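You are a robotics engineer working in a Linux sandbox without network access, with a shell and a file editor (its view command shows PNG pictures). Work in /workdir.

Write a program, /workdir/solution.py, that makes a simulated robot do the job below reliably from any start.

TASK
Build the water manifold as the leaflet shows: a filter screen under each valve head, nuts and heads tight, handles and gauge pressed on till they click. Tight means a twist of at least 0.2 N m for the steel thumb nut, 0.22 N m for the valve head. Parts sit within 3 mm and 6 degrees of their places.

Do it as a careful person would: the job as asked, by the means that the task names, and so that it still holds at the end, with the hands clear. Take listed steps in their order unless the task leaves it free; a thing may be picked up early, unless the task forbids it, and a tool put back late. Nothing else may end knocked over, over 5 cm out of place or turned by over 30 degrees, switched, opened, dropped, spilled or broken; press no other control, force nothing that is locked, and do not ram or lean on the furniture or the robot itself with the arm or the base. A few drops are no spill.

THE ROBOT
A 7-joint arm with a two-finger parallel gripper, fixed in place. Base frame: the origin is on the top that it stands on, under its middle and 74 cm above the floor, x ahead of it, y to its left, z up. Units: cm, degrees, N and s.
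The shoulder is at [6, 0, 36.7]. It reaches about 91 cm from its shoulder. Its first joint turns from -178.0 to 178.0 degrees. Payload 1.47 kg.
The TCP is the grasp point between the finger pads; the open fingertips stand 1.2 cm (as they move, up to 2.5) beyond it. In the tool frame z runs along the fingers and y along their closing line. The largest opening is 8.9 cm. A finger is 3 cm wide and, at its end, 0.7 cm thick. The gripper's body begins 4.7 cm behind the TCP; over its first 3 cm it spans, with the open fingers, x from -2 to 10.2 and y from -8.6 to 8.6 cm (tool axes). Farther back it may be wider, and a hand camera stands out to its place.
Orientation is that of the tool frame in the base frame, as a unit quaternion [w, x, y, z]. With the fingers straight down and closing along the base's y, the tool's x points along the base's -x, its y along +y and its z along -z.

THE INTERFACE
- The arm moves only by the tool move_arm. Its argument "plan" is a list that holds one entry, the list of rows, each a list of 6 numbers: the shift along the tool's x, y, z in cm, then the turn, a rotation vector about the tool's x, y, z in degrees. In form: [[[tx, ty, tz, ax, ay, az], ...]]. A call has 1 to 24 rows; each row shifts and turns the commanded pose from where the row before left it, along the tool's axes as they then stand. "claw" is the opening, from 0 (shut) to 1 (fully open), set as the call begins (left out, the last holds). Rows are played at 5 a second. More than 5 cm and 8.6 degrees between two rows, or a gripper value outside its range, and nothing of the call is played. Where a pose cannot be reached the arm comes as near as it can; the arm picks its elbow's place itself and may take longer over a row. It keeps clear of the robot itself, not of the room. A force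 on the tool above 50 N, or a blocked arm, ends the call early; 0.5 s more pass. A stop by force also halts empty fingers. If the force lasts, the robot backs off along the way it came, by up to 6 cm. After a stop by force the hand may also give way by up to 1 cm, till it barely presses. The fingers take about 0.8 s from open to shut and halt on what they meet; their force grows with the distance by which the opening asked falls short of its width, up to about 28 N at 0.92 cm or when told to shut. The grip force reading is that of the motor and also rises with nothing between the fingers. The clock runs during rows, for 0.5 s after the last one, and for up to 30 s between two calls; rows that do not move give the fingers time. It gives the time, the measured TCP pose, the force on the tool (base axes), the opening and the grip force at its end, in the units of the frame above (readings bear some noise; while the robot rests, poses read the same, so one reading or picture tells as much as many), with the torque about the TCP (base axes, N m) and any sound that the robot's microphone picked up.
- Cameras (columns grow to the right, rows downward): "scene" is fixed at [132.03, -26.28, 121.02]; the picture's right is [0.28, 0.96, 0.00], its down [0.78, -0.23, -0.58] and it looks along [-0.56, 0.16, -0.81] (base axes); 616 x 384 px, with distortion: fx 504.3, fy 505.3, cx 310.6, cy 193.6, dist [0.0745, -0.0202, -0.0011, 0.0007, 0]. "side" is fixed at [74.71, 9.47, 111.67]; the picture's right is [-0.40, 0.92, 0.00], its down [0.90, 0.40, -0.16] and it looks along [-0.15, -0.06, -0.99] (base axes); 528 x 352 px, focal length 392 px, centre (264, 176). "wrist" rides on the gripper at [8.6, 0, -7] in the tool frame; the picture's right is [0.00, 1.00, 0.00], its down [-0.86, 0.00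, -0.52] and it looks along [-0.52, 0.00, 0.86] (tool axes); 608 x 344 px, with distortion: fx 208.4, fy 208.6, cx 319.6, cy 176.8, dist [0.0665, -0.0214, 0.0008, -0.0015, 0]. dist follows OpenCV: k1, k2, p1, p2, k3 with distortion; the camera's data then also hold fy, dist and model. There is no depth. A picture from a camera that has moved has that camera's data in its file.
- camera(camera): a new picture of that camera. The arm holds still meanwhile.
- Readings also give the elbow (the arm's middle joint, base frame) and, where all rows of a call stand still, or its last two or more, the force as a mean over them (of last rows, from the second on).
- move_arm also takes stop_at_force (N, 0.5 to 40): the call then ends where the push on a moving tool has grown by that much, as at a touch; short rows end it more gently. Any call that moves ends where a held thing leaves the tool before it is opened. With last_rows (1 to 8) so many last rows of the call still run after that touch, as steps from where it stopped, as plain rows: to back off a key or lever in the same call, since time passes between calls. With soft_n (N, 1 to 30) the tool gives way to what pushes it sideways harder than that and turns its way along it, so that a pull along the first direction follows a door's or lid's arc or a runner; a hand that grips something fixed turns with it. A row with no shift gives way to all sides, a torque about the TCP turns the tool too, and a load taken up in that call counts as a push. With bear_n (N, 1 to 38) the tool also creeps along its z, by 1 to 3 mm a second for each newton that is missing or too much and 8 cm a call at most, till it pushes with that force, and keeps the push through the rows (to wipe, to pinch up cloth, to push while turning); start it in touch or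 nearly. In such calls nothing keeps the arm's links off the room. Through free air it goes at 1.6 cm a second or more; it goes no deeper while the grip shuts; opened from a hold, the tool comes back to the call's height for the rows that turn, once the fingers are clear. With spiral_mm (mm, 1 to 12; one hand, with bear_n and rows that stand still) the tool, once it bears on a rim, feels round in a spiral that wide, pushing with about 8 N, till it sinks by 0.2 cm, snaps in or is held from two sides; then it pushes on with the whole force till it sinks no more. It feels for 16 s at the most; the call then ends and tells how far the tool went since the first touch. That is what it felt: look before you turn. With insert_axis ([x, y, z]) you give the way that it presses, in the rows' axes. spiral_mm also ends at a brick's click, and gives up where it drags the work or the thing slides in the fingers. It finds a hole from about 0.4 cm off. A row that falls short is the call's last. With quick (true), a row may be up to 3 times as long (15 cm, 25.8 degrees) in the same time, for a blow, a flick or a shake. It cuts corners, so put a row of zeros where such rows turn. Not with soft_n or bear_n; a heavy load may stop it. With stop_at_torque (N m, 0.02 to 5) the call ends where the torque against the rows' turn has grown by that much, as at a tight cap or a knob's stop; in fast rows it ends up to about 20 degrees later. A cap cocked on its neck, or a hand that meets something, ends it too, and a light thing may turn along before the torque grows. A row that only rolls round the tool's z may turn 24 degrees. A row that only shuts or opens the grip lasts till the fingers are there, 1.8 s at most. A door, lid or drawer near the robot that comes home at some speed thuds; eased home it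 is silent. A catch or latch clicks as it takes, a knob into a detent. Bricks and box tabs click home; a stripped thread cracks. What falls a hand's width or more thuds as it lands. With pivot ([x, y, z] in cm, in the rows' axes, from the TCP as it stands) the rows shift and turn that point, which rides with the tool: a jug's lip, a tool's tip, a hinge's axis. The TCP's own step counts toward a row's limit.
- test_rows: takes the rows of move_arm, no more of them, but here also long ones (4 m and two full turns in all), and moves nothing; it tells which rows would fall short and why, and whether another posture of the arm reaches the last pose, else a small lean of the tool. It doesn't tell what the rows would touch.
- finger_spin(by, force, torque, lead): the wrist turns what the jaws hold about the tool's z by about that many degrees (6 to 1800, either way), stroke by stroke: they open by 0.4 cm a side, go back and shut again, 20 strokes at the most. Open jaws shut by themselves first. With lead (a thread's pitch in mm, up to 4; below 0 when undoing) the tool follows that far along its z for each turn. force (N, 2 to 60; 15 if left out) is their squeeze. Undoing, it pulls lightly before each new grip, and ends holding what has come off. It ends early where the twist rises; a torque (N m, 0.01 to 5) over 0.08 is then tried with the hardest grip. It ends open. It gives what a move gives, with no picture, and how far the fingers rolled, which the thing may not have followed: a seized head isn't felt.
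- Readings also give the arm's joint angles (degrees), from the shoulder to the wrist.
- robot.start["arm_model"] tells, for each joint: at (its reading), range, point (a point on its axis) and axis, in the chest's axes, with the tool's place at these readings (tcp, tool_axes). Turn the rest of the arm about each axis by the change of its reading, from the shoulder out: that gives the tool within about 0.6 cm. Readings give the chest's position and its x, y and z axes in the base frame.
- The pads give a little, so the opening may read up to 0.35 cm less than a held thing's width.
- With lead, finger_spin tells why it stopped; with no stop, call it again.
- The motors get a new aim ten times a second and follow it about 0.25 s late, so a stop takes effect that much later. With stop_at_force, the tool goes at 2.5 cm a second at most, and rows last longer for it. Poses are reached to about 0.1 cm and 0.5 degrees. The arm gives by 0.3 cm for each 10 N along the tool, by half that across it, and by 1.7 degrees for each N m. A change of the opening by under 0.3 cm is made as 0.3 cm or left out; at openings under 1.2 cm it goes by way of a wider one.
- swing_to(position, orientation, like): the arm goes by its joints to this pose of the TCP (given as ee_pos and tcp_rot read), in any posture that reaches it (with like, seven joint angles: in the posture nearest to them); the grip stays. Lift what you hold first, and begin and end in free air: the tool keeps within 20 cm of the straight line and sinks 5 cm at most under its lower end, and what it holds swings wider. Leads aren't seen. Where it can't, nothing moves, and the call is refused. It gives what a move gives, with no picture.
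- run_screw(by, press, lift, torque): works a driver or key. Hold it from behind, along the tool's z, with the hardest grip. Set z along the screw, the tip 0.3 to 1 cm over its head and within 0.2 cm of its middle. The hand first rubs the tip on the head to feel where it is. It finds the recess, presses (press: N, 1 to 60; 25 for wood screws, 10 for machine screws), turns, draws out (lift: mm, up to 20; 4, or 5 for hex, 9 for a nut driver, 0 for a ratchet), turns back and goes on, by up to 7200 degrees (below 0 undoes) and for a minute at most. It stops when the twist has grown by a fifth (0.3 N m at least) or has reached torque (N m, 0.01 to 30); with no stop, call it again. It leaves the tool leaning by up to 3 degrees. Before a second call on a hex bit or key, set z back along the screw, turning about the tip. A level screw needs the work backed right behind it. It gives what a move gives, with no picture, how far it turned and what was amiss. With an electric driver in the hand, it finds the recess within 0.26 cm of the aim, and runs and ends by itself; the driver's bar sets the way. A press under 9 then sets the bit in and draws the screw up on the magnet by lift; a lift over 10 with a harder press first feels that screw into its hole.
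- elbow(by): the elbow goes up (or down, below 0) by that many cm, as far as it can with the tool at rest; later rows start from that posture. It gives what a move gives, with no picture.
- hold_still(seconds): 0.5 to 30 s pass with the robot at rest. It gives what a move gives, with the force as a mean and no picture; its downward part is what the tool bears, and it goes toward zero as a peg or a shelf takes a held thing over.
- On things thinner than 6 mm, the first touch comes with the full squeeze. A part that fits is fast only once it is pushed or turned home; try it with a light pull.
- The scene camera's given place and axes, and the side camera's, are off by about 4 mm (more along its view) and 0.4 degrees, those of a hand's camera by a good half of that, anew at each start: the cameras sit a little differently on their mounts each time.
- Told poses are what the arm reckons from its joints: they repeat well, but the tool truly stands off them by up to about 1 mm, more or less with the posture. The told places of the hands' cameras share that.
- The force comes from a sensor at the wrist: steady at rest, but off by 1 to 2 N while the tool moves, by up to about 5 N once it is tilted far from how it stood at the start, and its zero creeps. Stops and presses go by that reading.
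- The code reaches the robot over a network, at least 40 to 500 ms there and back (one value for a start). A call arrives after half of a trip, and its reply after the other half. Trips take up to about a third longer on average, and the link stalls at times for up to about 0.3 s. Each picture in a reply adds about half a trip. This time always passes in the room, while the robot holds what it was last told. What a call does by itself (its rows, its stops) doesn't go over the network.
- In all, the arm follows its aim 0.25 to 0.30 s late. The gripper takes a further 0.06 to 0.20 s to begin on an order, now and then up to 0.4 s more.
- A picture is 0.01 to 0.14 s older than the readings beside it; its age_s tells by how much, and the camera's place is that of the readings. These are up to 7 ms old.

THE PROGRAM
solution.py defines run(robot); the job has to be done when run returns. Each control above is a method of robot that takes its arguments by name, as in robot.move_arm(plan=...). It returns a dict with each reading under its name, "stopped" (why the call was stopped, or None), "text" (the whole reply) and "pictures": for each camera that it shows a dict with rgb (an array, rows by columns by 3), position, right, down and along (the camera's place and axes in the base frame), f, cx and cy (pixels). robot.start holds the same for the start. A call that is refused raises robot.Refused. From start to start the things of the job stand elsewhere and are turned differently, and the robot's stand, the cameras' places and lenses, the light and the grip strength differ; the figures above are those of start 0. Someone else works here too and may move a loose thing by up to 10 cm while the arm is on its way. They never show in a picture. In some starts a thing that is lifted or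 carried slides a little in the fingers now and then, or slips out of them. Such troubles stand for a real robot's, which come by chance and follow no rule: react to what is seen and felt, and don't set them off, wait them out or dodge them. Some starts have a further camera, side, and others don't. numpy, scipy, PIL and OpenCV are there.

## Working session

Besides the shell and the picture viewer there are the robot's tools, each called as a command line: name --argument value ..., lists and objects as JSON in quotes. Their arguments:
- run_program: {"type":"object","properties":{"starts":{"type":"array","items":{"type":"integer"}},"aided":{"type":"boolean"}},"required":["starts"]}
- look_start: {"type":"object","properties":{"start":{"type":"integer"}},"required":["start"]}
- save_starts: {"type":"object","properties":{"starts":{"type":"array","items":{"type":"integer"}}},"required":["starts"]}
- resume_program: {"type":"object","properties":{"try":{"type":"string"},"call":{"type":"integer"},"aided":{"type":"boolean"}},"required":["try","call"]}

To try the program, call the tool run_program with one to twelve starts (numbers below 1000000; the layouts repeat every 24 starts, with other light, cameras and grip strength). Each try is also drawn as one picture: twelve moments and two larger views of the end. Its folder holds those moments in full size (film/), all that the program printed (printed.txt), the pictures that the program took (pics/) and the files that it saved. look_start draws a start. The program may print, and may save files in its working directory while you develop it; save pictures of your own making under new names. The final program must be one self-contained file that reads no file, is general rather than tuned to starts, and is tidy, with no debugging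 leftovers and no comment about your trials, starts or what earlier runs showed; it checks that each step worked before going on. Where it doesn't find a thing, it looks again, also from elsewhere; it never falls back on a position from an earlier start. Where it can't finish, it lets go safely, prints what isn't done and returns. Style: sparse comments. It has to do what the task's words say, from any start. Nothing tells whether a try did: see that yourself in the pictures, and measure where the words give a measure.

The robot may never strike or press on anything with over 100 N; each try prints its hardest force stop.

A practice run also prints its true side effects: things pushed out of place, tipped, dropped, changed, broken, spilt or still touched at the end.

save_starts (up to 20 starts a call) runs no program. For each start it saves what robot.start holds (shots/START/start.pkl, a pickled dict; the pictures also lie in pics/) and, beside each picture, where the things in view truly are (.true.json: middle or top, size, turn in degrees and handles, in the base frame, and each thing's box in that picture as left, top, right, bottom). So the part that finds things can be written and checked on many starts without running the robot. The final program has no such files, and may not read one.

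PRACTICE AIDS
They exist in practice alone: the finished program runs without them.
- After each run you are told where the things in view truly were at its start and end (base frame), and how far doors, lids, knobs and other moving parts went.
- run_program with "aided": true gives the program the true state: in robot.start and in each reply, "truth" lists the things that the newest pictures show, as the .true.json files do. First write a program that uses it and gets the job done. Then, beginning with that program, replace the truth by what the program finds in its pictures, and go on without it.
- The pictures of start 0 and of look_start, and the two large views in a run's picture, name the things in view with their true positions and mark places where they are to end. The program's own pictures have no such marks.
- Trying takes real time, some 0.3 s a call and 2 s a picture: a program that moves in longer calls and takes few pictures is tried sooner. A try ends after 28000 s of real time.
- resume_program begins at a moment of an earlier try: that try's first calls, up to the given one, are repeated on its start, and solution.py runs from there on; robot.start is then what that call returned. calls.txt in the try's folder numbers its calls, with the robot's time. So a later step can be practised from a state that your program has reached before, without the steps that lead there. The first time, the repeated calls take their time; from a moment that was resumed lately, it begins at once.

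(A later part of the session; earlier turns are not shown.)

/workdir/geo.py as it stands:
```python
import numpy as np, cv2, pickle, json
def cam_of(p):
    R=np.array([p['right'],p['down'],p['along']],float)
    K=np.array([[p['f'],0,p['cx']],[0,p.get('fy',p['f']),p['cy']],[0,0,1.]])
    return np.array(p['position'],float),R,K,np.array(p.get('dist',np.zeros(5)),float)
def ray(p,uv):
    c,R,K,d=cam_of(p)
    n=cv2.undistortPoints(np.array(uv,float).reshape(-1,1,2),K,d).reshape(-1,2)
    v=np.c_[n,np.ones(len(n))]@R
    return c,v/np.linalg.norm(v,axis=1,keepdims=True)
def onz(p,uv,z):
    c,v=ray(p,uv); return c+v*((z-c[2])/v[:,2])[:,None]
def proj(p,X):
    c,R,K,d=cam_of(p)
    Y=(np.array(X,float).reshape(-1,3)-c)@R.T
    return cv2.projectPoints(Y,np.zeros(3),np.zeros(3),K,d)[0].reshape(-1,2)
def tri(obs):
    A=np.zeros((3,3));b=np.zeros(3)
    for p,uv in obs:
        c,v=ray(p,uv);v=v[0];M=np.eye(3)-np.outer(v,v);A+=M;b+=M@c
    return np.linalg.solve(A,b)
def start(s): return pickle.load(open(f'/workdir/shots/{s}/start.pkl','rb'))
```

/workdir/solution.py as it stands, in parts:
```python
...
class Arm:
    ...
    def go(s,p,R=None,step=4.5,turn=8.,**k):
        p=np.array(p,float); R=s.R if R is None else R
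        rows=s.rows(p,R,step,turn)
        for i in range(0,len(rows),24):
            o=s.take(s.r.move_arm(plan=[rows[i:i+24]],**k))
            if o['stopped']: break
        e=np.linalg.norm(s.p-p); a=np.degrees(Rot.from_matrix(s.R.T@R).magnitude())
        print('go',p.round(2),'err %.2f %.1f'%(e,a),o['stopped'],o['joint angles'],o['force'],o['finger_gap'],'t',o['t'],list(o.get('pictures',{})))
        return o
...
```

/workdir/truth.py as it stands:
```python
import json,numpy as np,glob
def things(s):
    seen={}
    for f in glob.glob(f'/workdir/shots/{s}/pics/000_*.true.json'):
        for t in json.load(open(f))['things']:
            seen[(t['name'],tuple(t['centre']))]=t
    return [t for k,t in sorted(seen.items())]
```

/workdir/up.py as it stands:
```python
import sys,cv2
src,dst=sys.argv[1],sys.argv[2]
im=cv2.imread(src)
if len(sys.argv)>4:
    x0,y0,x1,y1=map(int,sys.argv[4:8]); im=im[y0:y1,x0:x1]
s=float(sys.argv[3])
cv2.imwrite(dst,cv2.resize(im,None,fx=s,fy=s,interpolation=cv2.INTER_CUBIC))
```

```bash
cd /workdir; python3 - <<'E'
from truth import *
from geo import *
for s in [0,24,48,1,25,2,26,50,3,27,23,47,17,1001]:
    T=things(s); d=start(s)
    print(s,[(t['centre'],t['yaw']) for t in T if t['name'] in('manifold bracket','clamp bar')],d['ee_pos'],list(d['pictures']),d['pictures']['scene']['position'].round(0),d['pictures']['scene']['f'],d['pictures']['wrist']['f'],d['pictures']['wrist']['cx'], d['pictures']['wrist']['rgb'].shape)
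E
python3 up.py shots/2/pics/000_side.png tmp/a.png 2.5
```

```text
0 [([78.7, -30.5, 1.9], -135.0), ([81.7, -24.3, 1.9], 62.0), ([51.0, -10.1, 4.5], 135.0)] [37.39, 34.18, 32.06] ['scene', 'wrist', 'side'] [132. -26. 121.] 504.3 208.4 319.6 (344, 608, 3)
24 [([78.7, -30.5, 1.9], -135.0), ([81.7, -24.3, 1.9], 62.0), ([51.0, -10.1, 4.5], 135.0)] [32.76, 24.36, 29.85] ['scene', 'wrist', 'side'] [118. -14.  89.] 404.9 208.4 319.6 (344, 608, 3)
48 [([78.7, -30.5, 1.9], -135.0), ([81.7, -24.3, 1.9], 62.0), ([51.0, -10.1, 4.5], 135.0)] [43.33, -16.27, 31.87] ['scene', 'wrist', 'side'] [134.  -9.  72.] 450.4 208.4 319.6 (344, 608, 3)
1 [([80.1, -17.3, 1.9], -109.0), ([88.4, -14.1, 1.9], -153.0), ([47.8, 4.1, 4.5], 138.0)] [46.23, -2.74, 33.57] ['scene', 'wrist', 'side'] [ 44. 102. 116.] 504.3 208.4 319.6 (344, 608, 3)
25 [([80.1, -17.3, 1.9], -109.0), ([88.4, -14.2, 1.9], -153.0), ([47.8, 4.1, 4.5], 138.0)] [29.89, 41.24, 35.77] ['scene', 'wrist', 'side'] [136.  12. 123.] 472.9 208.4 319.6 (344, 608, 3)
2 [([37.5, -4.5, 1.9], -177.0), ([47.0, -12.9, 1.7], 22.0), ([30.1, 29.2, 4.5], 93.0)] [4.11, 37.06, 35.18] ['scene', 'wrist', 'side'] [109. 124.  84.] 504.3 208.4 319.6 (344, 608, 3)
26 [([37.5, -4.5, 1.9], -177.0), ([47.0, -12.9, 1.7], 22.0), ([30.1, 29.2, 4.5], 93.0)] [17.54, 40.21, 28.25] ['scene', 'wrist', 'side'] [79. 80. 94.] 394.7 208.4 319.6 (344, 608, 3)
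50 [([37.5, -4.5, 1.9], -177.0), ([47.0, -12.9, 1.7], 22.0), ([30.1, 29.2, 4.5], 93.0)] [23.22, 41.71, 35.94] ['scene', 'wrist', 'side'] [ 75. 106.  69.] 404.1 208.4 319.6 (344, 608, 3)
3 [([81.7, -22.4, 1.9], -138.0), ([85.4, -19.0, 1.9], -138.0), ([54.8, -0.9, 4.5], 132.0)] [43.24, 31.29, 30.03] ['scene', 'wrist', 'side'] [116.   6.  94.] 383.1 208.4 319.6 (344, 608, 3)
27 [([81.7, -22.4, 1.9], -138.0), ([85.4, -19.0, 1.9], -138.0), ([54.8, -0.9, 4.5], 132.0)] [46.67, 9.18, 36.09] ['scene', 'wrist', 'side'] [135.   5.  73.] 458.2 208.4 319.6 (344, 608, 3)
23 [([76.9, -27.0, 1.9], -134.0), ([80.4, -23.4, 1.9], -134.0), ([48.6, -7.4, 4.5], 136.0)] [34.27, 13.42, 28.17] ['scene', 'wrist', 'side'] [115. -55.  82.] 329.4 208.4 319.6 (344, 608, 3)
47 [([76.9, -27.0, 1.9], -134.0), ([80.4, -23.4, 1.9], -134.0), ([48.6, -7.4, 4.5], 136.0)] [45.69, 7.41, 26.84] ['scene', 'wrist', 'side'] [ 29. 103.  94.] 504.3 208.4 319.6 (344, 608, 3)
17 [([83.8, -20.4, 1.9], -136.0), ([85.3, -15.1, 1.9], -140.0), ([56.2, 0.2, 4.5], 134.0)] [49.14, 20.27, 26.58] ['scene', 'wrist', 'side'] [162. -12.  98.] 504.3 208.4 319.6 (344, 608, 3)
1001 [([83.8, -20.4, 1.9], -136.0), ([85.3, -15.1, 1.9], -140.0), ([56.2, 0.2, 4.5], 134.0)] [41.85, 33.21, 33.29] ['scene', 'wrist', 'side'] [126.  -9.  85.] 412.4 208.4 319.6 (344, 608, 3)
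```

View /workdir/tmp/a.png

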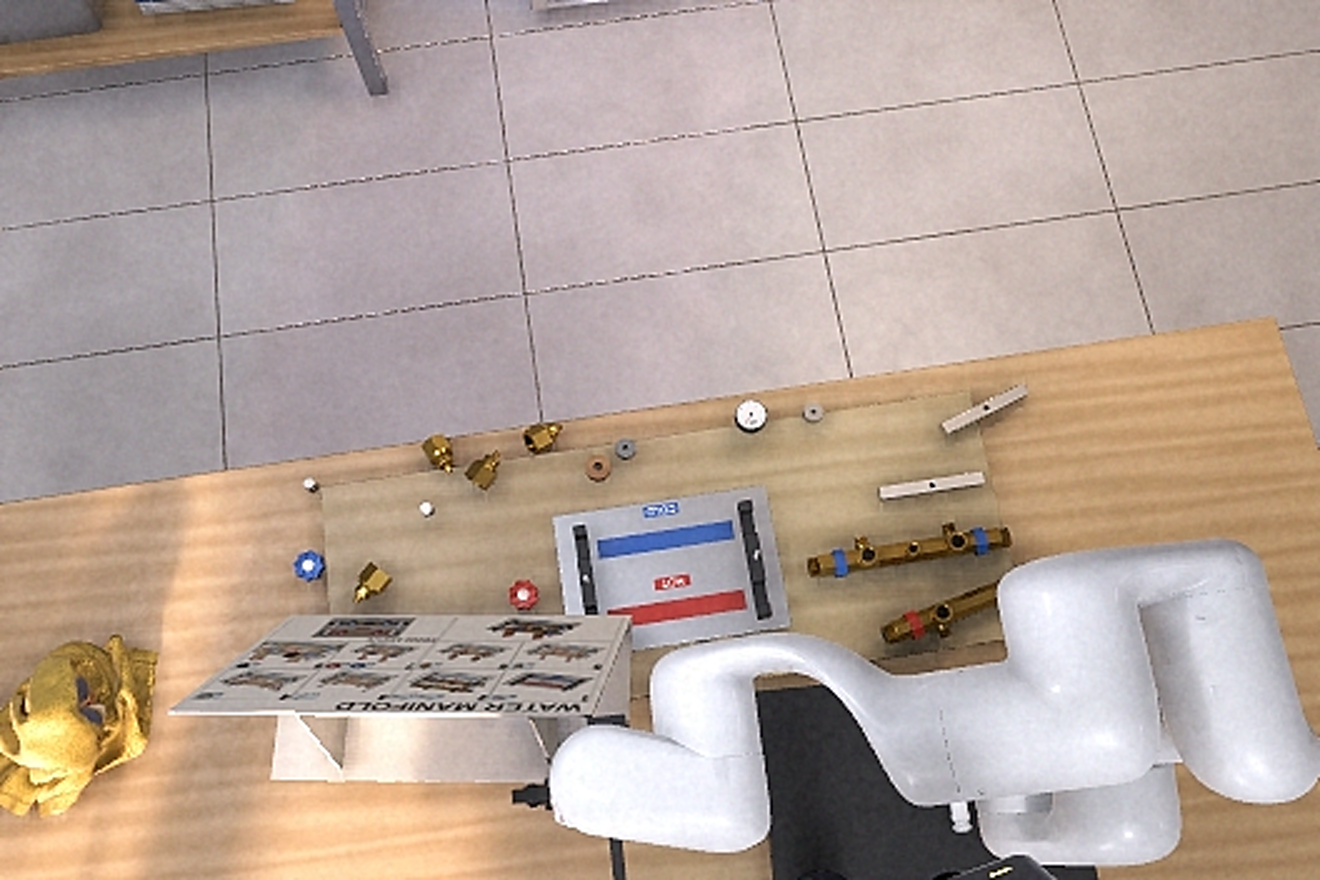

